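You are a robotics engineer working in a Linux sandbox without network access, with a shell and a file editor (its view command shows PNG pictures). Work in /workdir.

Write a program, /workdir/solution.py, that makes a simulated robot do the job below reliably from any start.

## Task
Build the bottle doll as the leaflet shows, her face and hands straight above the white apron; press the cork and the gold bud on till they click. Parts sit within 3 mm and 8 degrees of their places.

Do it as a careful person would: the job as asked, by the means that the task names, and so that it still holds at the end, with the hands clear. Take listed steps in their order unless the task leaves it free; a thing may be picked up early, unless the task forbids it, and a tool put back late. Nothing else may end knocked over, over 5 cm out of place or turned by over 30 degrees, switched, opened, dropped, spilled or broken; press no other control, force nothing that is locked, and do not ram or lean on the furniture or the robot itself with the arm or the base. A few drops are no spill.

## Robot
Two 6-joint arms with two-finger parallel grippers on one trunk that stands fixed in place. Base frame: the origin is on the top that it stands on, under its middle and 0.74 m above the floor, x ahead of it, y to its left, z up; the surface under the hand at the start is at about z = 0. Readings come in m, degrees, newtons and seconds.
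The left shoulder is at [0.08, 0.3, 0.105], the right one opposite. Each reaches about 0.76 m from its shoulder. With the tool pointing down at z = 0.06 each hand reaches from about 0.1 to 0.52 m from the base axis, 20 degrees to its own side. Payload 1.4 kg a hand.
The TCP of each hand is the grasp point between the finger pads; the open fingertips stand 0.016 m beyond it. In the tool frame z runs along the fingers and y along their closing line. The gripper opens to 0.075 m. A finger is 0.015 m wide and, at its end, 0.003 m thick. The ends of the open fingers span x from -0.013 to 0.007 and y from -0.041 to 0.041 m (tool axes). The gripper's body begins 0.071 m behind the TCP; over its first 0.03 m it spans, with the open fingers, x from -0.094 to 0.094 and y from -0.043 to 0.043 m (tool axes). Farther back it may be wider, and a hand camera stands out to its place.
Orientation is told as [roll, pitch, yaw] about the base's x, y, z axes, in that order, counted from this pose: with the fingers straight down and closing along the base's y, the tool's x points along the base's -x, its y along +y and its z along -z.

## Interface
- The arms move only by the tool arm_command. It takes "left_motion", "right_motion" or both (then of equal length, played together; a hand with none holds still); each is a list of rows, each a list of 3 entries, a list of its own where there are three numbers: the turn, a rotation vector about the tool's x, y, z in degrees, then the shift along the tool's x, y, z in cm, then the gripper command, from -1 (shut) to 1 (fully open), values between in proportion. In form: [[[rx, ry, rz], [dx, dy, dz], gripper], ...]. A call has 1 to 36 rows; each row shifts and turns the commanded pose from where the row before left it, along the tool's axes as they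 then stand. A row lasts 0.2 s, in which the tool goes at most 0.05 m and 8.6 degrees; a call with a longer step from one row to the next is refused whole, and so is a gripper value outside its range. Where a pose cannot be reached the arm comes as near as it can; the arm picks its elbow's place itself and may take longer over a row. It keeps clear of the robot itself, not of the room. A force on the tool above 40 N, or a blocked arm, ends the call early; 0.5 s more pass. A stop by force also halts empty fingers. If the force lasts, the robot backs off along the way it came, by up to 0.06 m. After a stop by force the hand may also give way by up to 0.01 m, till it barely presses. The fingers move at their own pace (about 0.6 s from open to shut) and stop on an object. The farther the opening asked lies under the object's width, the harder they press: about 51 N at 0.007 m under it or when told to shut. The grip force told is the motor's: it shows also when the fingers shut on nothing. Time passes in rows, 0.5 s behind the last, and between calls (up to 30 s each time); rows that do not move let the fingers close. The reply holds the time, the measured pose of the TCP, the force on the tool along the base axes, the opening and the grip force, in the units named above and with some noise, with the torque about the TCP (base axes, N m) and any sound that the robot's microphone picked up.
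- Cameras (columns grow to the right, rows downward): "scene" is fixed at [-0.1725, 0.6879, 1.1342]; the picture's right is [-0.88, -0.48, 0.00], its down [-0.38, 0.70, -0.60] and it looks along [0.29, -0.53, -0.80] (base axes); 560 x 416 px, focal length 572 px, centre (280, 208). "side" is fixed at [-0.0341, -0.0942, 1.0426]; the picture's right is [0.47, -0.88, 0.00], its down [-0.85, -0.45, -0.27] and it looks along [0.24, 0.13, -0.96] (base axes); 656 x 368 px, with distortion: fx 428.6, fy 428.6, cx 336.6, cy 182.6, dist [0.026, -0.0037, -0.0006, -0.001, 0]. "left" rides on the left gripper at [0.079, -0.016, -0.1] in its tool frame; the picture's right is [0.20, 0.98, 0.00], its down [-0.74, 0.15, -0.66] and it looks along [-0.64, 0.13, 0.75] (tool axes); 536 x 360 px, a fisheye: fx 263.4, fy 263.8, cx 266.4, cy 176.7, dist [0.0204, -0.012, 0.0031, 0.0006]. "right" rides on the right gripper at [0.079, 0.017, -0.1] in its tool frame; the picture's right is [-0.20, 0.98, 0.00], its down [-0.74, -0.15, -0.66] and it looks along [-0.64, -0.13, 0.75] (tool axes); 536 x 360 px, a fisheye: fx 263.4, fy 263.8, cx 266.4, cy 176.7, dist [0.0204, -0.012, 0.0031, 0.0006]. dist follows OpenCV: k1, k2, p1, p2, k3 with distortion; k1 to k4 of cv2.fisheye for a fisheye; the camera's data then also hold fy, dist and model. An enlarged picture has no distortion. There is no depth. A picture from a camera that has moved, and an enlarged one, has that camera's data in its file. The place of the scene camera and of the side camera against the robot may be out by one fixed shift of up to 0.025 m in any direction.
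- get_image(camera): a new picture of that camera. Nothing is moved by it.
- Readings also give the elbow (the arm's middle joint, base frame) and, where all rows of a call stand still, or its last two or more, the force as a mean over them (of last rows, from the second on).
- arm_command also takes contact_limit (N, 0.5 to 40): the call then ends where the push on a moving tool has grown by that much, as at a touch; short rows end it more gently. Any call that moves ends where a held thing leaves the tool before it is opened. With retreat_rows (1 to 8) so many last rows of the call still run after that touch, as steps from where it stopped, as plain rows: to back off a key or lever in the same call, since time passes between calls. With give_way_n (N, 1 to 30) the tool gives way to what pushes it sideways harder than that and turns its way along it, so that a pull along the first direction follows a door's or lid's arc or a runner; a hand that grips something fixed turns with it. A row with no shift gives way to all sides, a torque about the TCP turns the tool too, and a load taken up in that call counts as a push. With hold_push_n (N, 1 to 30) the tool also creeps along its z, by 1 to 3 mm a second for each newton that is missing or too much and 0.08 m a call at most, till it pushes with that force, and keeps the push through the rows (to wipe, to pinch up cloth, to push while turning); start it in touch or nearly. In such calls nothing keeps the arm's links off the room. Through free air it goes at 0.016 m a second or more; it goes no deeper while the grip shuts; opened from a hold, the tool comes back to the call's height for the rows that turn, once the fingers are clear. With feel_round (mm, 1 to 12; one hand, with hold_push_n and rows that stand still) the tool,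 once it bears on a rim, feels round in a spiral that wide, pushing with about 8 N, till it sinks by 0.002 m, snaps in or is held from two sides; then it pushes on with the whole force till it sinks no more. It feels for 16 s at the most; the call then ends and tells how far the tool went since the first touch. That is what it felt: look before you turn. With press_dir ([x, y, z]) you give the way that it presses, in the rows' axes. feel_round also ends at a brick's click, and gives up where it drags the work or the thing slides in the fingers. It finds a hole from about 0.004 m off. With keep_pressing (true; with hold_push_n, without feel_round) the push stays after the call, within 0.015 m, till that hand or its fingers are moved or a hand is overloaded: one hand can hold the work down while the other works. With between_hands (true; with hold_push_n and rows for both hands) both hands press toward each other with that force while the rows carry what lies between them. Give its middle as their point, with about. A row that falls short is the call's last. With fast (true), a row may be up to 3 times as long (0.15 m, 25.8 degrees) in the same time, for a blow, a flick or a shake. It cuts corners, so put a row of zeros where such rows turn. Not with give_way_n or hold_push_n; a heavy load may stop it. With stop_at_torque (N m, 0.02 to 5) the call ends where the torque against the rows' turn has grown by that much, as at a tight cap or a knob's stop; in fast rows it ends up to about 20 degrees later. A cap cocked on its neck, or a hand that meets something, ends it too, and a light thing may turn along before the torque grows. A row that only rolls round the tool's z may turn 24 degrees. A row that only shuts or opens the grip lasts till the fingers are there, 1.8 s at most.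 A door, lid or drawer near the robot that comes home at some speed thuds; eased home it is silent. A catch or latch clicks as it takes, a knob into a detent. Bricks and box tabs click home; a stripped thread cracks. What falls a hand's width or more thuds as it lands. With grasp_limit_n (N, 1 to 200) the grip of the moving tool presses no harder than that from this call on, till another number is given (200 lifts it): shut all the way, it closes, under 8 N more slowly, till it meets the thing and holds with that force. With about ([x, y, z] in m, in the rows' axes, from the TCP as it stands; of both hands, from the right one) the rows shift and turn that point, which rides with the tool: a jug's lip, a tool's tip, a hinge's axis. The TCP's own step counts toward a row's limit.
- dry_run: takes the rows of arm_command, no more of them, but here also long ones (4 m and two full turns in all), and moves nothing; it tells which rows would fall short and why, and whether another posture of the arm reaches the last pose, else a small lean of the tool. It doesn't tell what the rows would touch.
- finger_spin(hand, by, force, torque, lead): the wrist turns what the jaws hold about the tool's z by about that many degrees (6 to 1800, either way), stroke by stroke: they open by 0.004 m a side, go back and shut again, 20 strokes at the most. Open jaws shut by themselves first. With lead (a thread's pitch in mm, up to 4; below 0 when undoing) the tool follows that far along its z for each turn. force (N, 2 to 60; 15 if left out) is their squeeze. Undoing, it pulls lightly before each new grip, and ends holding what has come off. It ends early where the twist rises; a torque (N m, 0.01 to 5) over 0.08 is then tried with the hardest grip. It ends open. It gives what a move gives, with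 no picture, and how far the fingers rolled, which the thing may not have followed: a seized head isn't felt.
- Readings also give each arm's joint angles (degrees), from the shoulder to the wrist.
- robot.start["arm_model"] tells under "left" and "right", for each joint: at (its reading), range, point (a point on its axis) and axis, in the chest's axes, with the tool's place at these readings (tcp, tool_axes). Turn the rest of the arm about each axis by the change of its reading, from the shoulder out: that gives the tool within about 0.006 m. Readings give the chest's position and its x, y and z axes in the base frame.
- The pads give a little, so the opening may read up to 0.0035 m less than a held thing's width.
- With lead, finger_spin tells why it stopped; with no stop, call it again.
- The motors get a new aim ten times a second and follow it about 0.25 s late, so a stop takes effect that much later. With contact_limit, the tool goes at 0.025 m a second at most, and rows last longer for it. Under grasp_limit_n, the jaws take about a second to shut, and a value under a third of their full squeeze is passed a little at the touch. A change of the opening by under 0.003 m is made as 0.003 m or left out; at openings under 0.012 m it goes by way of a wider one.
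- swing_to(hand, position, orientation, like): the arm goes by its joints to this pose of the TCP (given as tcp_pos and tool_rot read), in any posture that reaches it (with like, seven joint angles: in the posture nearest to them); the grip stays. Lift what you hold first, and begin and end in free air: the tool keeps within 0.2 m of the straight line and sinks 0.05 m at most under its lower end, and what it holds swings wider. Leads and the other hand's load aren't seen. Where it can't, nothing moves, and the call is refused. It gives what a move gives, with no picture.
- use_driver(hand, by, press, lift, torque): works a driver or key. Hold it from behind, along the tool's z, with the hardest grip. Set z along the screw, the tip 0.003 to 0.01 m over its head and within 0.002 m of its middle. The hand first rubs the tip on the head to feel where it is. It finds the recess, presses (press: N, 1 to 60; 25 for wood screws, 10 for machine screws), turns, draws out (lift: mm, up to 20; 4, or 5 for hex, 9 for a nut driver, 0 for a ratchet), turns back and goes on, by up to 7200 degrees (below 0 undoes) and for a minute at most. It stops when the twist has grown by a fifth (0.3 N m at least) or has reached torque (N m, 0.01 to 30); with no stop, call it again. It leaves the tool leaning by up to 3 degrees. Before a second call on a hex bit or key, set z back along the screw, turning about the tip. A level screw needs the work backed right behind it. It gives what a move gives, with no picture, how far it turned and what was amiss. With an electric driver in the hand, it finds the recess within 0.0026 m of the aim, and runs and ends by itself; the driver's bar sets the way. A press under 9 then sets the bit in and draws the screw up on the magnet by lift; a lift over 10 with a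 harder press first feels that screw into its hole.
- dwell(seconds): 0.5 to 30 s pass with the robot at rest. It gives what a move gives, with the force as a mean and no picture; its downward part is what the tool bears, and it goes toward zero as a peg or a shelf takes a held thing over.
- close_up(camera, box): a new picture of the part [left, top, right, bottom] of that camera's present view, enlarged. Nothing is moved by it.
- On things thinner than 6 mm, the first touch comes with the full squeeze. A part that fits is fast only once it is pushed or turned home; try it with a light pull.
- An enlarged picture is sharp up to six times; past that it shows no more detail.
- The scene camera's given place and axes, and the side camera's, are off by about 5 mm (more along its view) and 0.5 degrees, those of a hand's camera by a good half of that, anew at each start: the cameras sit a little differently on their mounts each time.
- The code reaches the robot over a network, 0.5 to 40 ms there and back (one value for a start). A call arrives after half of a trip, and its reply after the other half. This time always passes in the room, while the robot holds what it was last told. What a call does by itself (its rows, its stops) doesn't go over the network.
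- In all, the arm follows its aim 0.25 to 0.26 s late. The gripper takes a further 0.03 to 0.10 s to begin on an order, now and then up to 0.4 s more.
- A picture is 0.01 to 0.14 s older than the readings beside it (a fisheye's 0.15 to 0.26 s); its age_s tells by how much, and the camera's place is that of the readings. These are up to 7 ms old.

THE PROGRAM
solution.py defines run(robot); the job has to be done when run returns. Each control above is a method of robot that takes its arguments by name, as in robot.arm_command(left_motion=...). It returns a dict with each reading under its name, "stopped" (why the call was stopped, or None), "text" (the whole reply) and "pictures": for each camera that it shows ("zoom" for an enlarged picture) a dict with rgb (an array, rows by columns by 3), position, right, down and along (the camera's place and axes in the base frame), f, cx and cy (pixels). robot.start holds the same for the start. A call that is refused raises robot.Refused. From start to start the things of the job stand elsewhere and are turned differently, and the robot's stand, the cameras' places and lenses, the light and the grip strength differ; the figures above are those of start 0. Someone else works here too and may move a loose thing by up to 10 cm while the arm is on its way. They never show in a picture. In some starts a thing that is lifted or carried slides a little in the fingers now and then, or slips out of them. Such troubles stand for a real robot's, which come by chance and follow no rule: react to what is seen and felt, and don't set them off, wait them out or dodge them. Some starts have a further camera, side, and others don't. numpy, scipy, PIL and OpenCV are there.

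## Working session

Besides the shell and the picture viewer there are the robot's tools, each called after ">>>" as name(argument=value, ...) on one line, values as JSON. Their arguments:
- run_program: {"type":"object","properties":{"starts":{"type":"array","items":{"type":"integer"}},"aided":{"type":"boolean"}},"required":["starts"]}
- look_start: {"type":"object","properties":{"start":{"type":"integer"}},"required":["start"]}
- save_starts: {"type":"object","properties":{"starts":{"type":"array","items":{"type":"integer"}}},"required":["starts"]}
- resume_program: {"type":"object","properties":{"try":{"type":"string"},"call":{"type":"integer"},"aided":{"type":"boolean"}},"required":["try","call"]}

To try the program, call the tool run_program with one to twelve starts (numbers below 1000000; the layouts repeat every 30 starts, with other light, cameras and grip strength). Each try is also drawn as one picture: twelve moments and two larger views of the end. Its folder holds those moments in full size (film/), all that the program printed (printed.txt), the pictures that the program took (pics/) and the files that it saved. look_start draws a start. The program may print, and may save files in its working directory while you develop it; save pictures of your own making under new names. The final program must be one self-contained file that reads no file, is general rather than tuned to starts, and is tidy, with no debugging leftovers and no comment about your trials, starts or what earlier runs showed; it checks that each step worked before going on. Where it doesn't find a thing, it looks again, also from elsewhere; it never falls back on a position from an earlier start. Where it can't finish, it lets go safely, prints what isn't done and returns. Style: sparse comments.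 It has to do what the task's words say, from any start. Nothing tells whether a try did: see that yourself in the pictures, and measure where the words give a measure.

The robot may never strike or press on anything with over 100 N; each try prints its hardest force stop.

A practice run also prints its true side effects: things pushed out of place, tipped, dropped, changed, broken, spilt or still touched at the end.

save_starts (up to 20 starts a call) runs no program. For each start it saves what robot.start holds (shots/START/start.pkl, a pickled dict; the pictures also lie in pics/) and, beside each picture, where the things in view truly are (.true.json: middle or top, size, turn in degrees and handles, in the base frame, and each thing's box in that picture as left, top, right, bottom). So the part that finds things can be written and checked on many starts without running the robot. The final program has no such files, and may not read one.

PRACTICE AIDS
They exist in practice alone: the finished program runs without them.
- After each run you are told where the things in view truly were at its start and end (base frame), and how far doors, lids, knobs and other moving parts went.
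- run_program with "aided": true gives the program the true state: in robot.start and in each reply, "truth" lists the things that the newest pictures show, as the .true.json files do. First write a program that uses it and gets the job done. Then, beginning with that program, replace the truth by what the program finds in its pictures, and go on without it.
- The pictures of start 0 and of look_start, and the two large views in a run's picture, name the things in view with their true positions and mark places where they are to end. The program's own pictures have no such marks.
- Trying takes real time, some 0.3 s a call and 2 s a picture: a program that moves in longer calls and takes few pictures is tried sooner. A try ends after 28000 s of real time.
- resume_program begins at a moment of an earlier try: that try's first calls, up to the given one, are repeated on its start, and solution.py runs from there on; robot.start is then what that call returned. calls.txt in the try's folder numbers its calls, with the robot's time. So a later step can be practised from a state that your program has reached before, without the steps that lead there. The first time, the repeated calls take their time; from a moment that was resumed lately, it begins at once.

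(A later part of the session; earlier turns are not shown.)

```bash
cd /workdir && wc -l src/*.py dev/*.py && cat src/a_geom.py src/b_shape.py src/c_parts.py
```

```text
   220 src/a_geom.py
   261 src/b_shape.py
   134 src/c_parts.py
   118 src/d_fit.py
   151 src/e_belief.py
   204 src/f_scene.py
   148 src/g_arm.py
   218 src/h_plan.py
   230 src/i_find.py
   459 src/j_job.py
    18 dev/boxfit.py
    22 dev/build.py
    35 dev/campose.py
    33 dev/cover.py
    76 dev/debug.py
    26 dev/e1.py
    25 dev/e2.py
    42 dev/e3.py
    33 dev/e4.py
    40 dev/errmodel.py
    46 dev/exp.py
    64 dev/fake.py
    24 dev/fitfingers.py
    46 dev/fitfingers2.py
    56 dev/fitpar.py
    23 dev/initviews.py
    39 dev/kin0.py
    27 dev/lib.py
     3 dev/lib0.py
    56 dev/log0.py
   100 dev/models.py
    30 dev/tsurvey.py
    23 dev/x1.py
  3030 total
from functools import lru_cache

import cv2
import numpy as np
from scipy.spatial import ConvexHull
from scipy.spatial.transform import Rotation

# Lengths are in mm and angles in radians, except where the robot is spoken to.
DEG = np.pi / 180
EX, EY, EZ = np.eye(3)
DOWN = np.diag([-1.0, 1.0, -1.0])
SIDE = {"left": 1, "right": -1}


def rot(v):
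    return Rotation.from_rotvec(np.asarray(v, float)).as_matrix()


def rotvec(R):
    return Rotation.from_matrix(R).as_rotvec()


def rotz(a):
    return rot(np.multiply.outer(a, EZ))


def unit(v):
    v = np.asarray(v, float)
    return v / (np.linalg.norm(v, axis=-1, keepdims=True) + 1e-12)


def norm(v):
    return np.linalg.norm(v, axis=-1)


def wrap(a):
    return (a + np.pi) % (2 * np.pi) - np.pi


def pose(R=np.eye(3), p=(0, 0, 0)):
    R, p = np.asarray(R, float), np.asarray(p, float)
    T = np.zeros(np.broadcast_shapes(R.shape[:-2], p.shape[:-1]) + (4, 4))
    T[..., :3, :3], T[..., :3, 3], T[..., 3, 3] = R, p, 1
    return T


def inv(T):
    Rt = np.swapaxes(T[..., :3, :3], -1, -2)
    return pose(Rt, -np.einsum("...ij,...j->...i", Rt, T[..., :3, 3]))


def apply(T, X):
    """Points X (n, 3) moved by one pose or by a stack of poses."""
    return np.asarray(X, float) @ np.swapaxes(T[..., :3, :3], -1, -2) + T[..., None, :3, 3]


def shifted(T, d):
    return pose(T[..., :3, :3], T[..., :3, 3] + d)


def twist(v):
    return pose(rot(v[..., 3:]), v[..., :3])


def untwist(T):
    return np.concatenate([T[..., :3, 3], rotvec(T[..., :3, :3])], -1)


def adjoint(T):
    R = T[:3, :3]
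    return np.block([[R, np.cross(T[:3, 3], R.T).T], [np.zeros((3, 3)), R]])


def spread(mm, degrees):
    return np.r_[np.ones(3) * mm, np.ones(3) * degrees * DEG]


def bearing(v):
    return np.arctan2(v[..., 1], v[..., 0])


def swing(a, b):
    """The shortest rotation that takes direction a to direction b."""
    a, b = unit(a), unit(b)
    axis = np.cross(a, b) + 1e-9 * np.cross(a, [0.6, 0.64, 0.48])
    return rot(unit(axis) * np.arctan2(norm(np.cross(a, b)), np.sum(a * b, -1))[..., None])


def tilt_of(T):
    return np.arccos(np.clip(T[..., 2, 2], -1, 1))


def tool_rot(heading, lean, bank=0.0):
    """Fingers down, leaning toward the heading with the camera underneath, then banked about tool x."""
    return rotz(heading) @ rot(np.multiply.outer(-lean, EY)) @ DOWN @ rot(np.multiply.outer(bank, EX))


def grid(*axes):
    return [g.ravel() for g in np.meshgrid(*axes, indexing="ij")]


def spaced(low, high, step):
    return np.arange(low, high + step / 2, step)


def blend(A, B, s):
    w = rotvec(A[:3, :3].T @ B[:3, :3])
    return pose(A[:3, :3] @ rot(np.outer(s, w)), A[:3, 3] + np.outer(s, B[:3, 3] - A[:3, 3]))


# ---------------------------------------------------------------- arm kinematics

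UPPER_ARM, FOREARM, FOREARM_BEND, WRIST = 264.0, 252.24, 13.76 * DEG, 74.0
WRIST_TO_TCP = np.array([44.0, 0.0, 166.3])
JOINT_LOW = np.array([-140, -88, 2, -88, -88, -118]) * DEG
JOINT_HIGH = np.array([140, 118, 175, 88, 88, 118]) * DEG


def foot_of(side):
    return np.array([60.0, 300.0 * SIDE[side], 105.1])


def forward(q, side, chain=False):
    """Tool pose at joint angles q; with chain also each joint's axis and a point on it."""
    q = np.asarray(q, float)
    a, b, c, d, e, f = np.moveaxis(q, -1, 0)
    out = np.stack([np.cos(a), np.sin(a), 0 * a], -1)
    across = np.cross(EZ, out)

    def link(angle):
        return np.sin(angle)[..., None] * out + np.cos(angle)[..., None] * EZ

    foot = foot_of(side) + 0 * out
    shoulder = foot + 20 * out
    elbow = shoulder + UPPER_ARM * link(b)
    knuckle = elbow + FOREARM * link(b + c - FOREARM_BEND)
    wrist = knuckle + WRIST * link(b + c + d)
    z = np.cos(e)[..., None] * link(b + c + d) + np.sin(e)[..., None] * across
    x0 = link(b + c + d + np.pi / 2)
    x = np.cos(f)[..., None] * x0 + np.sin(f)[..., None] * np.cross(z, x0)
    R = np.stack([x, np.cross(z, x), z], -1)
    T = pose(R, wrist + R @ WRIST_TO_TCP)
    if not chain:
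        return T
    axes = np.stack([EZ + 0 * out, across, across, across, -x0, z], -2)
    return T, axes, np.stack([foot, shoulder, elbow, knuckle, wrist, wrist], -2)


def inverse(T, side):
    """Joint angles for tool poses."""
    x, z = T[..., :3, 0], T[..., :3, 2]
    w = T[..., :3, 3] - T[..., :3, :3] @ WRIST_TO_TCP - foot_of(side)
    a = bearing(w)
    out = np.stack([np.cos(a), np.sin(a), 0 * a], -1)
    pitch = np.arctan2(np.sum(z * out, -1), z[..., 2]) % (2 * np.pi)
    r = np.hypot(w[..., 0], w[..., 1]) - 20 - WRIST * np.sin(pitch)
    h = w[..., 2] - WRIST * np.cos(pitch)
    cos = (r * r + h * h - UPPER_ARM ** 2 - FOREARM ** 2) / (2 * UPPER_ARM * FOREARM)
    bend = np.arccos(np.clip(cos, -1, 1))
    b = np.arctan2(r, h) - np.arctan2(FOREARM * np.sin(bend), UPPER_ARM + FOREARM * np.cos(bend))
    c = bend + FOREARM_BEND
    e = np.arcsin(np.clip(np.sum(z * np.cross(EZ, out), -1), -1, 1))
    x0 = np.cos(pitch)[..., None] * out - np.sin(pitch)[..., None] * EZ
    f = np.arctan2(np.sum(x * np.cross(z, x0), -1), np.sum(x * x0, -1))
    return np.stack([a, b, c, pitch - b - c, e, f], -1)


def slack_of(q):
    """How far each posture is from a joint limit, a stretched elbow or a wrist in line."""
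    slack = np.minimum(q - JOINT_LOW, JOINT_HIGH - q).min(-1)
    return np.minimum(np.minimum(slack, q[..., 2] - FOREARM_BEND - 20 * DEG), 0.5 * (76 * DEG - np.abs(q[..., 4])))


def read_pose(reply, side):
    R = Rotation.from_euler("xyz", reply[side + "_tool_rot"], degrees=True).as_matrix() @ DOWN
    return pose(R, 1000 * np.array(reply[side + "_tcp_pos"]))


# ---------------------------------------------------------------- cameras

class Picture:
    """One picture with its lens; told is the camera pose that came with it."""

    def __init__(self, data, camera):
        self.camera, self.rgb, self.gain = camera, data["rgb"], np.ones(3, np.float32)
        self.f = np.array([data["f"], data.get("fy", data["f"])], float)
        self.c = np.array([data["cx"], data["cy"]], float) - 0.5
        self.model, self.k = data.get("model"), data.get("dist")
        self.size = np.array(self.rgb.shape[1::-1])
        u, _, vt = np.linalg.svd(np.c_[data["right"], data["down"], data["along"]])
        self.told = pose(u @ vt, 1000 * np.array(data["position"]))

    def project(self, X):
        z, k = X[..., 2:], self.k
        if self.model == "fisheye":
            r = norm(X[..., :2])[..., None] + 1e-9
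            t = np.minimum(np.arctan2(r, z), 1.6)
            s = t * (1 + k[0] * t ** 2 + k[1] * t ** 4 + k[2] * t ** 6 + k[3] * t ** 8) / r
            return X[..., :2] * s * self.f + self.c
        xy = X[..., :2] / np.maximum(z, 1e-3)
        if k is not None:
            r2 = np.minimum(np.sum(xy * xy, -1, keepdims=True), 2)
            xy = xy * (1 + k[0] * r2 + k[1] * r2 ** 2)
        return xy * self.f + self.c

    def rays(self, uv):
        xy = (np.asarray(uv, float) - self.c) / self.f
        d, k = norm(xy)[..., None] + 1e-9, self.k
        t = d
        if self.model == "fisheye":
            for _ in range(6):
                t = d / (1 + k[0] * t ** 2 + k[1] * t ** 4 + k[2] * t ** 6 + k[3] * t ** 8)
            return np.concatenate([xy / d * np.sin(t), np.cos(t)], -1)
        if k is not None:
            for _ in range(6):
                t = d / (1 + k[0] * t ** 2 + k[1] * t ** 4)
        return unit(np.concatenate([xy / d * t, np.ones_like(t)], -1))

    def holds(self, uv, border=0):
        return ((uv >= border) & (uv <= self.size - 1 - border)).all(-1)


# ---------------------------------------------------------------- shapes

# Log brightness, red-green and yellow-blue, then their spread: in brightness, in saturation, in hue.
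COLOURS = {
    "skin": (4.9, 0.40, 0.48, 0.75, 0.2, 0.12), "wood": (4.85, 0.34, 0.48, 0.75, 0.2, 0.12),
    "stem": (5.0, 0.27, 0.43, 0.75, 0.2, 0.13), "red": (4.85, 0.85, 0.52, 0.75, 0.42, 0.14),
    "green": (4.35, -0.40, 0.16, 0.8, 0.27, 0.16), "yellow": (5.1, 0.10, 0.60, 0.75, 0.26, 0.15),
    "white": (5.25, 0.05, 0.08, 0.5, 0.17, 0.12), "black": (3.95, 0.08, 0.09, 0.55, 0.3, 0.14),
    "pink": (5.15, 0.47, 0.06, 0.75, 0.2, 0.13), "orange": (4.85, 0.70, 0.70, 0.75, 0.25, 0.13),
    "blue": (4.9, -0.52, -0.58, 0.75, 0.3, 0.16), "gold": (4.5, 0.48, 0.90, 0.75, 0.24, 0.19),
    "grey": (4.25, 0.02, 0.01, 0.55, 0.16, 0.12),
}
COLOUR_NAMES = list(COLOURS) + ["any"]
ANY = len(COLOURS)
SMOOTH = 0.94


def colour(name):
    return COLOUR_NAMES.index(name)


def belly(low, widest, high, paint, powers=(2.0, 2.0), n=8):
    """Profile entries bulging from the point low over widest to high."""
    s = np.linspace(0, 1, n + 1)
    r = np.r_[widest[0] + (low[0] - widest[0]) * s[::-1] ** powers[0], widest[0] + (high[0] - widest[0]) * s[1:] ** powers[1]]
    z = np.r_[widest[1] + (low[1] - widest[1]) * s[::-1], widest[1] + (high[1] - widest[1]) * s[1:]]
    return [(a, b, paint) for a, b in zip(r, z)]


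def banded(profile, *bands):
    """Repaints the rising stretches of a profile between the heights (low, high, paint)."""
    for low, high, paint in bands:
        out = []
        for (r, z, c), (r2, z2, _) in zip(profile, profile[1:] + profile[:1]):
            inside = z2 > z and low <= z < high
            out.append((r, z, paint if inside else c))
            for cut, after in ((low, paint), (high, c)):
                if z < cut < z2:
                    out.append((r + (r2 - r) * (cut - z) / (z2 - z), cut, after))
        profile = out
    return profile


def bore(radius, top, paint, chamfer=1.2):
    return [(radius + chamfer, top, paint), (radius, top - chamfer, paint), (radius, chamfer, paint),
            (radius + chamfer, 0, paint)]


def ball(centre, radius, paint):
    a = np.linspace(-np.pi / 2, np.pi / 2, int(radius) + 10)
    return [(radius * np.cos(t), radius * np.sin(t), paint) for t in a], pose(p=centre)


def rod(a, b, radius, paint):
    d = np.subtract(b, a)
    return [(0, 0, paint), (radius, 0, paint), (radius, norm(d), paint), (0, norm(d), paint)], pose(swing(EZ, d), a)


def scattered(X, count):
    """Points of X in such an order that any first few are evenly spread."""
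    X = X[::1 + len(X) // 6000]
    picks, gaps = [], norm(X - X.mean(0)) + 1e3
    for _ in range(count):
        picks.append(X[gaps.argmax()])
        gaps = np.minimum(gaps, norm(X - picks[-1]))
    return np.array(picks)


class Shape:
    """Bodies of revolution, each a closed (radius, height, paint) profile with its pose."""

    def __init__(self, lathes, step=1.0, voxel=0.5, paint=None, lines=()):
        self.lathes = [l if isinstance(l, tuple) else (l, pose()) for l in lathes]
        self.voxel = voxel
        verts, links, creases, count = [], [], list(lines), 0
        for profile, T in self.lathes:
            v, l, c = self._mesh(profile, T, step)
            verts.append(v), links.append(l + count), creases.extend(c)
            count += len(v)
        verts, self.links, creases = np.vstack(verts), np.vstack(links), np.vstack(creases or [np.zeros((0, 17))])
        self.V, self.N, self.paint = verts[:, :3], verts[:, 3:6], verts[:, 6].astype(int)
        if paint:
            self.paint = paint(self.V, self.paint)
        self.low, high = self.V.min(0) - 6, self.V.max(0) + 6
        self.middle = (self.low + high) / 2
        self.radius = norm(self.V - self.middle).max()
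        self._bake(high)
        bare = self.distance(self.V) > -0.6 * voxel - 0.2
        self.links = self.links[bare[self.links].all(1)]
        self.creases = creases[self.distance(creases[:, :3]) > -0.6 * voxel - 0.2]
        weight = verts[:, 7] * bare
        self.skin = np.searchsorted(np.cumsum(weight), (np.arange(1500) * 0.618034 % 1) * weight.sum())
        self.points = scattered(self.V[bare], 500)

    @staticmethod
    def _mesh(profile, T, step):
        P = np.array([p[:2] for p in profile], float)
        paints = [colour(p[2]) for p in profile]
        along = np.roll(P, -1, 0) - P
        length, along = norm(along), unit(along)
        normal = along[:, ::-1] * [1, -1]
        n = max(28, int(2 * np.pi * P[:, 0].max() / step))
        phi = np.arange(n) * 2 * np.pi / n
        e = np.stack([np.cos(phi), np.sin(phi), 0 * phi], -1) @ T[:3, :3].T

        def ring(v):
            return v[0] * e + v[1] * T[:3, 2]

        def vertex_normal(i, j):
            j %= len(P)
            return unit(normal[i] + normal[j]) if along[i] @ along[j] > SMOOTH else normal[i]

        verts, links, creases = [], [], []
        for i, p in enumerate(P):
            border = paints[i] != paints[i - 1] and ANY not in (paints[i], paints[i - 1])
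            if p[0] > 0.2 and (along[i] @ along[i - 1] <= SMOOTH or border):
                keep = slice(None, None, max(1, int(n * step / (2 * np.pi * p[0]))))
                creases.append(np.c_[ring(p) + T[:3, 3], np.cross(T[:3, 2], e), ring(vertex_normal(i, i - 1)),
                                     ring(vertex_normal(i - 1, i)), ring(along[i]),
                                     np.tile([paints[i], paints[i - 1]], (n, 1))][keep])
            if p[0] + P[(i + 1) % len(P), 0] < 0.2:
                continue
            m = int(length[i] / step) + 1
            n0, n1 = vertex_normal(i, i - 1), vertex_normal(i, i + 1)
            for k in range(m + 1):
                x, here = p + along[i] * length[i] * k / m, len(verts) * n + np.arange(n)
                area = x[0] / n * length[i] / (m + 1)
                verts.append(np.c_[ring(x) + T[:3, 3], ring(unit(n0 + (n1 - n0) * k / m)), np.tile([paints[i], area], (n, 1))])
                if k:
                    links += [np.c_[here, np.roll(here, 1)], np.c_[here, here - n]]
        return np.vstack(verts), np.vstack(links), creases

    def _bake(self, high):
        axes = [np.arange(a, b, self.voxel, dtype=np.float32) for a, b in zip(self.low, high)]
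        X = np.stack(np.meshgrid(*axes, indexing="ij"), -1)
        self.field = np.full(X.shape[:3], 1e3, np.float32)
        for profile, T in self.lathes:
            P = np.array([p[:2] for p in profile], float)
            origin = np.array([-P[:, 0].max(), P[:, 1].min()]) - 8
            size = ((P.max(0) + 8 - origin) * 10).astype(int)
            inside = np.zeros(size[::-1], np.uint8)
            for half in (P, P * [-1, 1]):
                cv2.fillPoly(inside, [np.round((half - origin) * 10).astype(np.int32)], 1)
            flat = (cv2.distanceTransform(1 - inside, cv2.DIST_L2, 5) - cv2.distanceTransform(inside, cv2.DIST_L2, 5)) / 10
            x = (X - T[:3, 3].astype(np.float32)) @ T[:3, :3].astype(np.float32)
            u, v = (np.hypot(x[..., 0], x[..., 1]) - origin[0]) * 10, (x[..., 2] - origin[1]) * 10
            i, j = np.clip(u + 0.5, 0, size[0] - 1).astype(int), np.clip(v + 0.5, 0, size[1] - 1).astype(int)
            self.field = np.minimum(self.field, flat[j, i] + np.maximum(np.hypot(u - i, v - j) - 1, 0) / 10)

    def distance(self, X):
        u = (X - self.low) / self.voxel
        i = np.clip(u + 0.5, 0, np.array(self.field.shape) - 1).astype(int)
        beyond = np.maximum(np.abs(u - i).max(-1) - 0.5, 0) * self.voxel
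        return self.field[i[..., 0], i[..., 1], i[..., 2]] + beyond

    def blocks(self, eye, X, slack=-0.5):
        """Which sight lines from the eye to the points X pass through the shape (all in its frame)."""
        d = unit(eye - X)
        mid = np.sum((self.middle - X) * d, -1)
        chord = self.radius ** 2 - norm(X + mid[:, None] * d - self.middle) ** 2
        half = np.sqrt(np.maximum(chord, 0))
        start, end = np.maximum(mid - half, 1.0), np.minimum(mid + half, norm(eye - X))
        hit, i = np.zeros(len(X), bool), np.flatnonzero(end > start)
        s = start[i, None] + (end - start)[i, None] * np.linspace(0, 1, 22 + int(self.radius / 2)) ** 1.3
        hit[i] = (self.distance(X[i, None] + s[..., None] * d[i, None]) < slack).any(1)
        return hit

    def outline(self, eye, most=400):
        """Edges seen from the eye: points, outward directions, inner and outer paints."""
        g = np.einsum("ij,ij->i", self.N, self.V - eye)
        i, j = self.links[(g[self.links[:, 0]] < 0) != (g[self.links[:, 1]] < 0)].T
        s = (g[i] / (g[i] - g[j]))[:, None]
        limb = (self.V[i] + s * (self.V[j] - self.V[i]), unit(self.N[i] + s * (self.N[j] - self.N[i])),
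                self.paint[i], np.full(len(i), ANY))
        X, m, inner, outer = (np.concatenate(pair) for pair in zip(limb, facing_creases(self.creases, eye)))
        keep = np.argsort(np.arange(len(X)) * 0.618034 % 1)[:most]
        keep = keep[~self.blocks(eye, X[keep])]
        return X[keep], m[keep], inner[keep], outer[keep]

    def facing(self, eye, most=400):
        """Surface points seen from the eye, with their paints."""
        i = self.skin[:most]
        i = i[np.sum(self.N[i] * unit(eye - self.V[i]), -1) > 0.25]
        i = i[~self.blocks(eye, self.V[i])]
        return self.V[i], self.paint[i]


class Solid:
    """Convex blocks, each given by its corners; the edges of the first so many are used in fitting."""

    def __init__(self, blocks, paint, edged=None, step=1.5, padding=None):
        self.padding = np.array(padding or [0] * len(blocks), float)[:len(blocks)]
        hulls = [ConvexHull(corners) for corners in blocks]
        self.planes = [np.unique(h.equations.round(5), axis=0) for h in hulls]
        self.V = np.vstack([h.points[h.vertices] for h in hulls])
        self.V_padding = np.repeat(self.padding, [len(h.vertices) for h in hulls])
        self.middle = (self.V.min(0) + self.V.max(0)) / 2
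        self.radius, self.paint = norm(self.V - self.middle).max(), colour(paint)
        creases = [np.zeros((0, 17))]
        for h in hulls[:edged]:
            for i, k in zip(*np.nonzero(h.neighbors > np.arange(len(h.neighbors))[:, None])):
                na, nb = h.equations[i, :3], h.equations[h.neighbors[i, k], :3]
                a, b = h.points[np.delete(h.simplices[i], k)]
                if na @ nb < 0.999:
                    into = unit(np.cross(na, b - a))
                    into *= np.sign(into @ (h.points[h.simplices[i, k]] - a))
                    X = np.linspace(a, b, int(norm(b - a) / step) + 3)[1:-1]
                    creases.append(np.c_[X, np.tile(np.r_[unit(b - a), na, nb, into, self.paint, self.paint], (len(X), 1))])
        self.creases = np.vstack(creases)

    def distance(self, X):
        return np.min([(X @ p[:, :3].T + p[:, 3]).max(-1) - extra for p, extra in zip(self.planes, self.padding)], 0)

    def blocks(self, eye, X, slack=-0.5):
        hit = np.zeros(len(X), bool)
        for p in self.planes:
            start, end = X @ p[:, :3].T + p[:, 3] - slack, p[:, :3] @ eye + p[:, 3] - slack
            cross = start / np.where(np.abs(start - end) < 1e-9, 1e-9, start - end)
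            enter, leave = np.where(start > 0, cross, 0).max(1), np.where(end > 0, cross, 1).min(1)
            hit |= (enter < leave) & ~((start > 0) & (end > 0)).any(1)
        return hit

    def outline(self, eye, most=400):
        X, m, inner, outer = facing_creases(self.creases, eye)
        keep = np.flatnonzero((outer == ANY) & ~self.blocks(eye, eye + 3 * (X + 0.4 * m - eye), 0))
        keep = keep[np.argsort(np.arange(len(keep)) * 0.618034 % 1)[:most]]
        return X[keep], m[keep], inner[keep], outer[keep]


class Slab(Solid):
    """One block, fitted by all its edges; only its top has a known colour."""

    def outline(self, eye, most=400):
        creases = self.creases[::1 + len(self.creases) // (2 * most)].copy()
        creases[:, 15:] = np.where(creases[:, [8, 11]] > 0.9, self.paint, ANY)
        return facing_creases(creases, eye)


def box(x, y, z):
    return np.stack(grid(x, y, z), -1)


def facing_creases(creases, eye):
    """Creases are rows of point, tangent, both faces' normals, the way into the first face, both paints."""
    X, tangent, na, nb, into = (creases[:, k:k + 3] for k in range(0, 15, 3))
    ray = unit(X - eye)
    a, b = np.sum(na * ray, -1) < -0.08, np.sum(nb * ray, -1) < -0.08
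    pa, pb = creases[:, 15].astype(int), creases[:, 16].astype(int)
    m = unit(np.cross(ray, tangent))
    into_b = np.cross(nb, tangent) * -np.sign(np.sum(np.cross(na, tangent) * into, -1))[:, None]
    m *= -np.sign(np.sum(m * np.where(a[:, None], into, into_b), -1))[:, None]
    seen = (a | b) & (np.abs(np.sum(ray * tangent, -1)) < 0.97)
    return X[seen], m[seen], np.where(a, pa, pb)[seen], np.where(a & b, pb, ANY)[seen]


def painted_line(X, normal, left, right):
    """Crease rows for a paint border through the points X."""
    tangent = unit(np.gradient(X, axis=0))
    return np.c_[X, tangent, normal, normal, np.cross(normal, tangent), np.tile([colour(left), colour(right)], (len(X), 1))]


# ---------------------------------------------------------------- the kit

def bottle_shape():
    body = belly((27.8, 0), (28, 44), (20.1, 80), "red", (2, 3.9), 10)
    body = banded(body[:-1] + [(20.1, 80, "skin")], (0, 1.7, "yellow"), (1.7, 12.4, "green"), (12.4, 14.3, "yellow"))
    neck = [(12.5, 80, "skin"), (12.5, 128.7, "skin"), (11.2, 130, "skin"), (9.7, 130, "skin"), (8.7, 129, "any"),
            (8.7, 95, "any"), (0, 95, "any")]

    def half_apron(z):
        return np.interp(z, [14, 76], [39.4, 21.4]) * DEG

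    def border(angle, z, left, right):
        r, higher = (np.interp(h, [p[1] for p in body], [p[0] for p in body]) for h in (z, z + 1))
        e = np.c_[np.cos(angle), np.sin(angle), 0 * angle]
        return painted_line(e * r[:, None] + np.outer(z, EZ), unit(e + np.outer(r - higher, EZ)), left, right)

    def apron(V, paint):
        front = (np.abs(bearing(V)) < half_apron(V[:, 2])) & (V[:, 2] < 76.7)
        return np.where(front & (paint == colour("red")), colour("white"), paint)

    z = np.linspace(16, 76, 50)
    lines = [border(half_apron(z), z, "white", "red"), border(-half_apron(z), z, "red", "white")]
    return Shape([[(0, 0, "any")] + body + neck], 1.6, 0.7, apron, lines)


def bodice_shape():
    lathes = [belly((17.3, 0), (19.4, 19.3), (16.4, 28), "green", (1.1, 2.2), 5) + bore(12.9, 28, "green", 1.0)]
    arm = np.array([[0.1, 19.3, 21.6], [2.1, 28.8, 15.6], [8.6, 33, 8.2], [21.7, 21.2, 8.1], [24.8, 4.5, 12.4]])
    for P in (arm, arm * [1, -1, 1]):
        lathes += [rod(P[0], P[1], 4.6, "green"), ball(P[2], 3.3, "skin"), ball(P[3], 3.3, "skin"), ball(P[4], 4.5, "skin")]
        lathes += [rod(a, b, 3.3, "skin") for a, b in zip(P[1:], P[2:])]
    return Shape(lathes)


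def head_shape():
    radius, middle = 19.5, 18 * EZ
    skull = [(radius * np.cos(t), 18 + radius * np.sin(t), "black") for t in np.linspace(-1, 1, 25) * np.arcsin(18 / radius)]

    def oval(turn, rise, width, height, inside, outside):
        t = np.linspace(0, 2 * np.pi, int(7 * width))
        y, z = width * np.cos(t) / radius, height * np.sin(t) / radius
        N = np.c_[np.sqrt(1 - y * y - z * z), y, z] @ (rotz(turn * DEG) @ rot(-rise * DEG * EY)).T
        line = painted_line(middle + radius * N, N, inside, outside)
        return line[line[:, 2] > 0.3]

    def face(V, paint):
        d = (V - middle) @ rot(22 * DEG * EY)
        inside = (d[:, 0] > 0) & (np.hypot(d[:, 1] / 17.5, d[:, 2] / 17.1) < 1) & (norm(d) > radius - 0.2)
        return np.where(inside, colour("skin"), paint)

    lines = [oval(0, -22, 17.5, 17.1, "skin", "black")] + [oval(s, 3.4, 3.7, 2, "white", "skin") for s in (21, -21)]
    return Shape([skull + bore(3.3, 36, "black"), ball([-21.9, 0, 16.9], 9.1, "black")], 0.9, paint=face, lines=lines)


def pot_shape(radius, height, paint):
    r, h = radius, height
    wall = belly((0.56 * r, 0), (r, 0.42 * h), (0.555 * r, 0.85 * h), paint, (2.2, 2.1))
    wall += [(0.555 * r, 0.89 * h, paint), (0.693 * r, 0.935 * h, paint), (0.693 * r, h, paint)]
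    wall = banded(wall, (0.133 * h, 0.17 * h, "white"), (0.17 * h, 0.584 * h, "any"), (0.584 * h, 0.668 * h, "white"))
    return Shape([wall + bore(3.4, h, paint)], 0.8)


def ring_shape(radius, height, hole, paint):
    return Shape([[(radius, 0, paint), (radius, height, paint)] + bore(hole, height, paint)], 0.8)


def necklace_shape():
    pearls = [ball(rotz(a) @ [17.8, 0, 4.5], 4.1, "white") for a in np.arange(14) * np.pi / 7]
    return Shape([[(15, 0, "gold"), (15, 6, "gold")] + bore(12.9, 6, "gold")] + pearls, 0.9)


def cork_shape():
    return Shape([[(0, -13, "any"), (7, -13, "any"), (8.3, -11, "any"), (8.3, 0, "skin"), (12.5, 0, "skin"), (12.5, 5, "skin"),
                   (3, 5, "stem"), (3, 108.5, "stem"), (2, 109.5, "stem"), (0, 109.5, "stem")]])


def bud_shape():
    socket = [(0, 22, "gold"), (0, 11, "any"), (3.2, 11, "any"), (3.2, 0.8, "gold"), (4, 0, "gold")]
    return Shape([belly((6.7, 0), (8.3, 7.4), (0.7, 22), "gold", (3.1, 1.9), 6) + socket], 0.6)


NECK_TOP, STEM_TOP = 130.0, 239.5


class Part:
    """seat and entry: the height of its foot on the finished doll, and where it first meets the neck or stem."""

    def __init__(self, shape, paints, seat, entry, width, holds, faces=False, flips=False, clicks=False):
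        self.shape, self.paints, self.seat, self.entry, self.width, self.holds = shape, paints.split(), seat, entry, width, holds
        self.faces, self.flips, self.clicks = faces, flips, clicks
        self.centre = EZ * shape.middle[2]


def make_kit():
    return {
        "bottle": Part(bottle_shape(), "red", 0, 0, 25, [104, 116], faces=True),
        "sash": Part(ring_shape(20.7, 10, 12.9, "yellow"), "yellow", 80, NECK_TOP, 41.4, [7], flips=True),
        "bodice": Part(bodice_shape(), "green", 90, NECK_TOP, 38.8, [20], faces=True),
        "necklace": Part(necklace_shape(), "white gold", 118, NECK_TOP, 43.5, [4.8]),
        "cork": Part(cork_shape(), "stem skin", 130, NECK_TOP + 13, 6, [24, 36, 50], clicks=True),
        "head": Part(head_shape(), "black", 135, STEM_TOP, 39, [18], faces=True),
        "pad": Part(ring_shape(14.1, 8, 3.4, "pink"), "pink", 171, STEM_TOP, 28.2, [5.5], flips=True),
        "large pot": Part(pot_shape(21, 28, "orange"), "orange", 179, STEM_TOP, 42, [11.8]),
        "small pot": Part(pot_shape(16, 22, "blue"), "blue", 207, STEM_TOP, 32, [9.3]),
        "bud": Part(bud_shape(), "gold", 229, STEM_TOP, 16.6, [7.5], clicks=True),
    }


BOARD_TOP = 18.0
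BOARD = Slab([box([-119.6, 119.6], [-99.6, 99.6], [0, BOARD_TOP])], "wood", step=4)
PEGS = np.array([[x, y, z] for x, y in ((-59, 44), (47, 43), (59, -44), (-47, -43), (0, 0)) for z in (21, 25)], float)
SHEET = pose(rot(27 * DEG * EY))
LEAFLET = Solid([apply(SHEET, box([0, 3], [-210, 210], [0, 297]))], "white", step=5)

# Sections through a finger: z, its edges in x, its inner and outer face in y.
FINGER = [(15, -4.7, 6.8, -0.05, 2.85), (-13.5, -30, 6.7, 0.6, 8.1), (-55, -69, 6.7, 3.55, 25.8)]


@lru_cache(maxsize=200)
def hand_shape(gap, whole=True):
    """The gripper in its tool frame; whole adds what lies behind its own camera."""
    cuts = [np.array([[far, inner, z], [near, inner, z], [near, outer, z], [far, inner + 2, z]]) + EY * gap / 2
            for z, far, near, inner, outer in FINGER]
    root = np.vstack([cuts[2], box([-98, 7], [gap / 2 + 4, gap / 2 + 27], [-72, -58])])
    pieces = [np.vstack(cuts[:2]), np.vstack(cuts[1:]), root]
    blocks = [piece * [1, s, 1] for piece in pieces for s in (1, -1)] + [box([-98, 7], [-43, 43], [-90, -68])]
    if whole:
        blocks += [box([-76, -12], [-32, 32], [-235, -90]), box([70, 100], [-30, 30], [-128, -96]),
                   box([-15, 75], [-20, 20], [-132, -112])]
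    shape = Solid(blocks, "grey", 0 if whole else 4, 0.8, [0.6, 0.6, 1, 1, 3, 3, 4, 5, 6, 5])
    shape.creases = shape.creases[shape.creases[:, 2] > -45]
    return shape
```

```bash
cd /workdir && cat src/d_fit.py src/e_belief.py
```

```text
# ---------------------------------------------------------------- fitting shapes to pictures

def features(rgb):
    rgb = np.asarray(rgb, np.float32)
    r, g, b = np.moveaxis(rgb, -1, 0)
    level = rgb.mean(-1) + 14
    return np.stack([np.log(level), (r - g) / level, (0.5 * (r + g) - b) / level], -1)


PAINTS = np.array(list(COLOURS.values()) + [(5, 0.1, 0.1, 99, 99, 99)], np.float32)
HUES = unit(PAINTS[:, 1:3]).astype(np.float32)
CONTRAST = np.array([0.7, 1.0, 1.0], np.float32)


def likeness(F, paint):
    p, hue = PAINTS[paint], HUES[paint]
    level, a, b = np.moveaxis(F - p[..., :3], -1, 0)
    along, across = a * hue[..., 0] + b * hue[..., 1], b * hue[..., 0] - a * hue[..., 1]
    return np.exp(-0.5 * ((level / p[..., 3]) ** 2 + (along / p[..., 4]) ** 2 + (across / p[..., 5]) ** 2))


def sample(pic, uv, blur):
    """Colours at uv, after a Gaussian blur of about that many pixels."""
    level = int(np.clip(np.round(np.log2(max(blur, 0.1) / 0.7)), 0, 4))
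    cache = pic.__dict__.setdefault("blurred", {})
    if level not in cache:
        cache[level] = cv2.GaussianBlur(pic.rgb.astype(np.float32) * pic.gain, (0, 0), 0.7 * 2 ** level)
    uv = np.clip(uv, -9999, 9999).astype(np.float32)
    return cv2.remap(cache[level], uv[..., 0], uv[..., 1], cv2.INTER_LINEAR, borderMode=cv2.BORDER_REPLICATE)


def in_view(pic, X, covers, border=3):
    """Which camera-frame points are in the picture and not behind any of the covers (shape, pose)."""
    seen = pic.holds(pic.project(X), border) & (X[:, 2] > 10)
    for shape, T in covers:
        back = inv(T)
        i = np.flatnonzero(seen)
        seen[i] = ~shape.blocks(back[:3, 3], apply(back, X[i]), 1.5 if isinstance(shape, Solid) else 0.7)
    return seen


def edge_candidates(pic, X, m, inner, outer, reach):
    """Offsets along m at which the picture shows an edge like the expected one, and their weights."""
    here = pic.project(X)
    per_mm = pic.project(X + 0.1 * m) * 10 - here * 10
    scale = norm(per_mm)
    step = np.maximum(reach / 10, 0.7 / scale)
    k = np.arange(-13, 14)
    uv = here[:, None] + per_mm[:, None] * (step[:, None] * k)[..., None]
    rgb = sample(pic, uv, 0.5 * np.median(step * scale))
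    F = features(rgb)
    slope = norm(rgb[:, 2:] - rgb[:, :-2])
    before, peak, after = slope[:, 1:-3], slope[:, 2:-2], slope[:, 3:-1]
    shift = np.clip(0.5 * (before - after) / np.minimum(before + after - 2 * peak, -1e-3), -0.5, 0.5)
    contrast = norm((F[:, 5:-1] - F[:, 1:-5]) * CONTRAST)
    inside = np.maximum(likeness(F[:, 1:-5], inner[:, None]), likeness(F[:, :-6], inner[:, None]))
    known = (outer != ANY)[:, None]
    beyond = np.where(known, np.maximum(likeness(F[:, 5:-1], outer[:, None]), likeness(F[:, 6:], outer[:, None])), 1)
    weight = contrast ** 2 / (contrast ** 2 + 0.12 ** 2) * (0.08 + 0.92 * np.sqrt(inside)) * (0.08 + 0.92 * np.sqrt(beyond))
    wrong_way = (inner != outer)[:, None] & (inner != ANY)[:, None]
    wrong_way = wrong_way & (likeness(F[:, 5:-1], inner[:, None]) > 1.5 * inside + 0.05)
    weight *= (peak >= before) & (peak > after) & pic.holds(uv[:, 3:-3], 2)
    return (k[3:-3] + shift) * step[:, None], weight * np.where(wrong_way, 0.3, 1), 1 / scale


class Fit:
    """A pose T in the camera frame; the picture asks for a twist d about it with root @ d = rest."""

    def __init__(self, T, root=None, rest=None, score=0.0, count=0):
        self.T, self.root, self.rest, self.score, self.count = T, root, rest, score, count


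def refine(shape, pic, T, reaches, covers=(), prior=None, most=400):
    """Pulls the shape's edges onto the picture's. prior is a pose with the root of its information."""
    fit = Fit(T)
    for reach in reaches:
        X, m, inner, outer = shape.outline(inv(T)[:3, 3], most)
        seen = in_view(pic, apply(T, X), covers)
        if seen.sum() < 12:
            return Fit(T)
        X, m, inner, outer = X[seen], m[seen], inner[seen], outer[seen]
        offset, weight, pixel = edge_candidates(pic, apply(T, X), m @ T[:3, :3].T, inner, outer, reach)
        J, rows = np.c_[m, np.cross(X, m)], np.arange(len(X))
        floor = 0.06 + 0.5 * pixel + 0.002 * shape.radius
        H0, g0 = np.diag([1e-3] * 3 + [4.0] * 3), np.zeros(6)
        if prior is not None:
            H0, g0 = H0 + prior[1].T @ prior[1], prior[1].T @ prior[1] @ untwist(inv(T) @ prior[0])
        d = np.zeros(6)
        for width in reach * np.array([0.7, 0.5, 0.35, 0.25, 0.18, 0.12]):
            sigma = np.maximum(width, floor)
            miss = offset - (J @ d)[:, None]
            match = weight * np.exp(-0.5 * (miss / sigma[:, None]) ** 2)
            best = match.argmax(1)
            match = match[rows, best]
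            w = match / (match + 0.15) / sigma ** 2 * min(1, 120 / len(X))
            H, g = (J.T * w) @ J, (J.T * w) @ offset[rows, best]
            d = np.linalg.solve(H + H0, g + g0)
        T = T @ twist(d)
        values, vectors = np.linalg.eigh(H)
        root = (vectors * np.sqrt(np.maximum(values, 1e-9))).T
        rest = vectors.T @ (g - H @ d) / np.sqrt(np.maximum(values, 1e-9))
        worth = np.where(inner == outer, 0.35, 1)
        fit = Fit(T, root, rest, float(match @ worth / worth.sum()), len(X))
        fit.points = X, m, offset[rows, best] - J @ d, match
    return fit


def paint_score(shape, pic, T, covers=(), most=500):
    """How well the picture's colours agree with the shape's paints at pose T."""
    X, paint = shape.facing(inv(T)[:3, 3], most)
    X = apply(T, X)
    seen = in_view(pic, X, covers) & (paint != ANY)
    if seen.sum() < 8:
        return 0.0
    F = features(sample(pic, pic.project(X[seen])[None], 1.4))[0]
    return float(np.sqrt(likeness(F, paint[seen])).mean())


# ---------------------------------------------------------------- what is where

# An arm's errors: joint zeros, shift and tilt of its foot, sag per N m, and a rest that wanders with posture.
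WANDER = spread(0.8, 0.15)
ARM_MEAN = np.r_[np.zeros(9), np.array([0, -1, 0.04, 0.1, 0.1, 0.4]) * DEG, np.zeros(6)]
ARM_SPREAD = np.r_[np.array([0.7, 0.8, 1.2, 3, 2, 2]) * DEG, 20, 12, 10,
                   np.array([0.4, 0.5, 0.04, 0.08, 0.2, 0.3]) * DEG, WANDER]
BASE_PLAY = 0.13 * DEG


def gravity_torques(T, axes, points):
    masses = [(1.1, points[..., 2, :], 1), (0.9, points[..., 3, :], 2), (0.9, apply(T, [[-44, 0, -90]])[..., 0, :], 4)]
    return np.stack([sum(np.sum(np.cross(at - points[..., j, :], -0.00981 * kg * EZ) * axes[..., j, :], -1)
                         for kg, at, last in masses if j <= last) for j in (1, 2, 3, 4)], -1)


class Belief:
    """A Kalman filter over both arms' errors, the camera mounts and the pose of each thing on its parent."""

    def __init__(self, reply):
        self.P, self.at = np.zeros((0, 0)), {}
        self.parent, self.local = {}, {}
        self.error, self.read, self.gap, self.play = {}, {}, {}, {}
        for side in SIDE:
            self._reset(side, np.diag(ARM_SPREAD ** 2))
            self.error[side], self.read[side], self.play[side] = ARM_MEAN.copy(), read_pose(reply, side), 0.0
            T, J = self.trace(side)
            self.update(J[:3], (inv(T) @ self.read[side])[:3, 3], 16 * np.eye(3))
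            mount = inv(self.read[side]) @ Picture(reply["pictures"][side], side).told
            self.put(side + " camera", side, mount, spread([2.2, 2.2, 3.5], 0.22))
        self.note(reply)

    def _reset(self, name, covariance):
        if name not in self.at:
            self.at[name] = slice(len(self.P), len(self.P) + len(covariance))
            self.P = np.pad(self.P, (0, len(covariance)))
        i = self.at[name]
        self.P[i], self.P[:, i] = 0, 0
        self.P[i, i] = covariance

    def put(self, name, parent, T, sigma, about=(0, 0, 0)):
        self.parent[name], self.local[name] = parent, T
        self._reset(name, np.zeros((6, 6)))
        self.loosen(name, sigma, about)

    def loosen(self, name, sigma, about=(0, 0, 0)):
        A = adjoint(pose(p=about)) * sigma
        self.P[self.at[name], self.at[name]] += A @ A.T

    def forget(self, name):
        self.parent.pop(name, None)

    def recast(self, name, T):
        """Moves a thing's own frame by T without moving the thing, as its symmetry allows."""
        self.local[name] = self.local[name] @ T
        J = np.zeros((6, len(self.P)))
        J[:, self.at[name]] = adjoint(inv(T))
        self._substitute(name, J)

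    def hand_over(self, name, parent):
        (T, J), (base, K) = self.trace(name), self.trace(parent)
        self.parent[name], self.local[name] = parent, inv(base) @ T
        self._substitute(name, J - adjoint(inv(self.local[name])) @ K)

    def _substitute(self, name, J):
        A = np.eye(len(self.P))
        A[self.at[name]] = J
        self.P = A @ self.P @ A.T

    def note(self, reply):
        self.reply = reply
        for side in SIDE:
            before, now = self.read[side], read_pose(reply, side)
            turn = inverse(now, side)[0] - inverse(before, side)[0]
            self.play[side] = np.clip(self.play[side] + turn, -BASE_PLAY, BASE_PLAY)
            step = untwist(inv(before) @ now)
            kept = np.exp(-norm(step[:3]) / 200 - norm(step[3:]) / (50 * DEG))
            i = np.arange(len(self.P))[self.at[side]][-6:]
            self.P[i] *= kept
            self.P[:, i] *= kept
            self.P[i, i] += (1 - kept ** 2) * WANDER ** 2
            self.error[side][-6:] *= kept
            self.read[side], self.gap[side] = now, 1000 * reply[side + "_finger_gap"]

    def _stand_error(self, side):
        R, foot = rot(np.r_[self.error[side][9:11], 0]), foot_of(side)
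        return pose(R, foot + self.error[side][6:9] - R @ foot)

    def _joint_errors(self, side, q):
        errors = self.error[side][:6] + 0 * q
        errors[..., 1:5] += self.error[side][11:15] * gravity_torques(*forward(q, side, True))
        errors[..., 0] -= self.play[side]
        return errors

    def truly(self, side, q):
        """Where the hand is when its joints read q."""
        return self._stand_error(side) @ forward(q + self._joint_errors(side, q), side) @ twist(self.error[side][15:])

    def joints_for(self, side, T):
        q = inverse(inv(self._stand_error(side)) @ T @ inv(twist(self.error[side][15:])), side)
        return q - self._joint_errors(side, q - self.error[side][:6])

    def joints(self, side):
        return inverse(self.read[side], side)

    def where(self, name):
        if name in SIDE:
            return self.truly(name, self.joints(name))
        return pose() if name == "table" else self.where(self.parent[name]) @ self.local[name]

    def trace(self, name):
        """A thing's pose, and how its twist depends on the state."""
        J = np.zeros((6, len(self.P)))
        if name == "table":
            return pose(), J
        if name in SIDE:
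            T, axes, points = forward(self.joints(name), name, True)
            joints = adjoint(inv(T)) @ np.c_[np.cross(points, axes), axes].T
            foot = adjoint(inv(T) @ pose(p=points[0]))[:, :5]
            J[:, self.at[name]] = np.c_[joints, foot, joints[:, 1:5] * gravity_torques(T, axes, points), np.eye(6)]
            return self.where(name), J
        base, J = self.trace(self.parent[name])
        J = adjoint(inv(self.local[name])) @ J
        J[:, self.at[name]] += np.eye(6)
        return base @ self.local[name], J

    def update(self, J, miss, noise, gate=np.inf):
        """Takes in a measurement J @ state = miss unless it is too surprising; tells how surprising it was."""
        S = J @ self.P @ J.T + noise
        surprise = float(np.sqrt(miss @ np.linalg.solve(S, miss)))
        if surprise > gate:
            return surprise
        K = np.linalg.solve(S, J @ self.P).T
        A = np.eye(len(self.P)) - K @ J
        self.P = A @ self.P @ A.T + K @ noise @ K.T
        for name, i in self.at.items():
            if name in SIDE:
                self.error[name] += (K @ miss)[i]
            else:
                self.local[name] = self.local[name] @ twist((K @ miss)[i])
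        return surprise

    def stand(self, name, height, gate=np.inf):
        """Takes in that the thing stands upright at that height."""
        T, J = self.trace(name)
        A = np.zeros((3, 6))
        A[0, :3], A[1:, 3:] = T[2, :3], T[:2, :3]
        miss = np.r_[height - T[2, 3], rotvec(swing(T[:3, 2], EZ))[:2]]
        return self.update(A @ J, miss, np.diag([0.3, 0.2 * DEG, 0.2 * DEG]) ** 2, gate) <= gate
```

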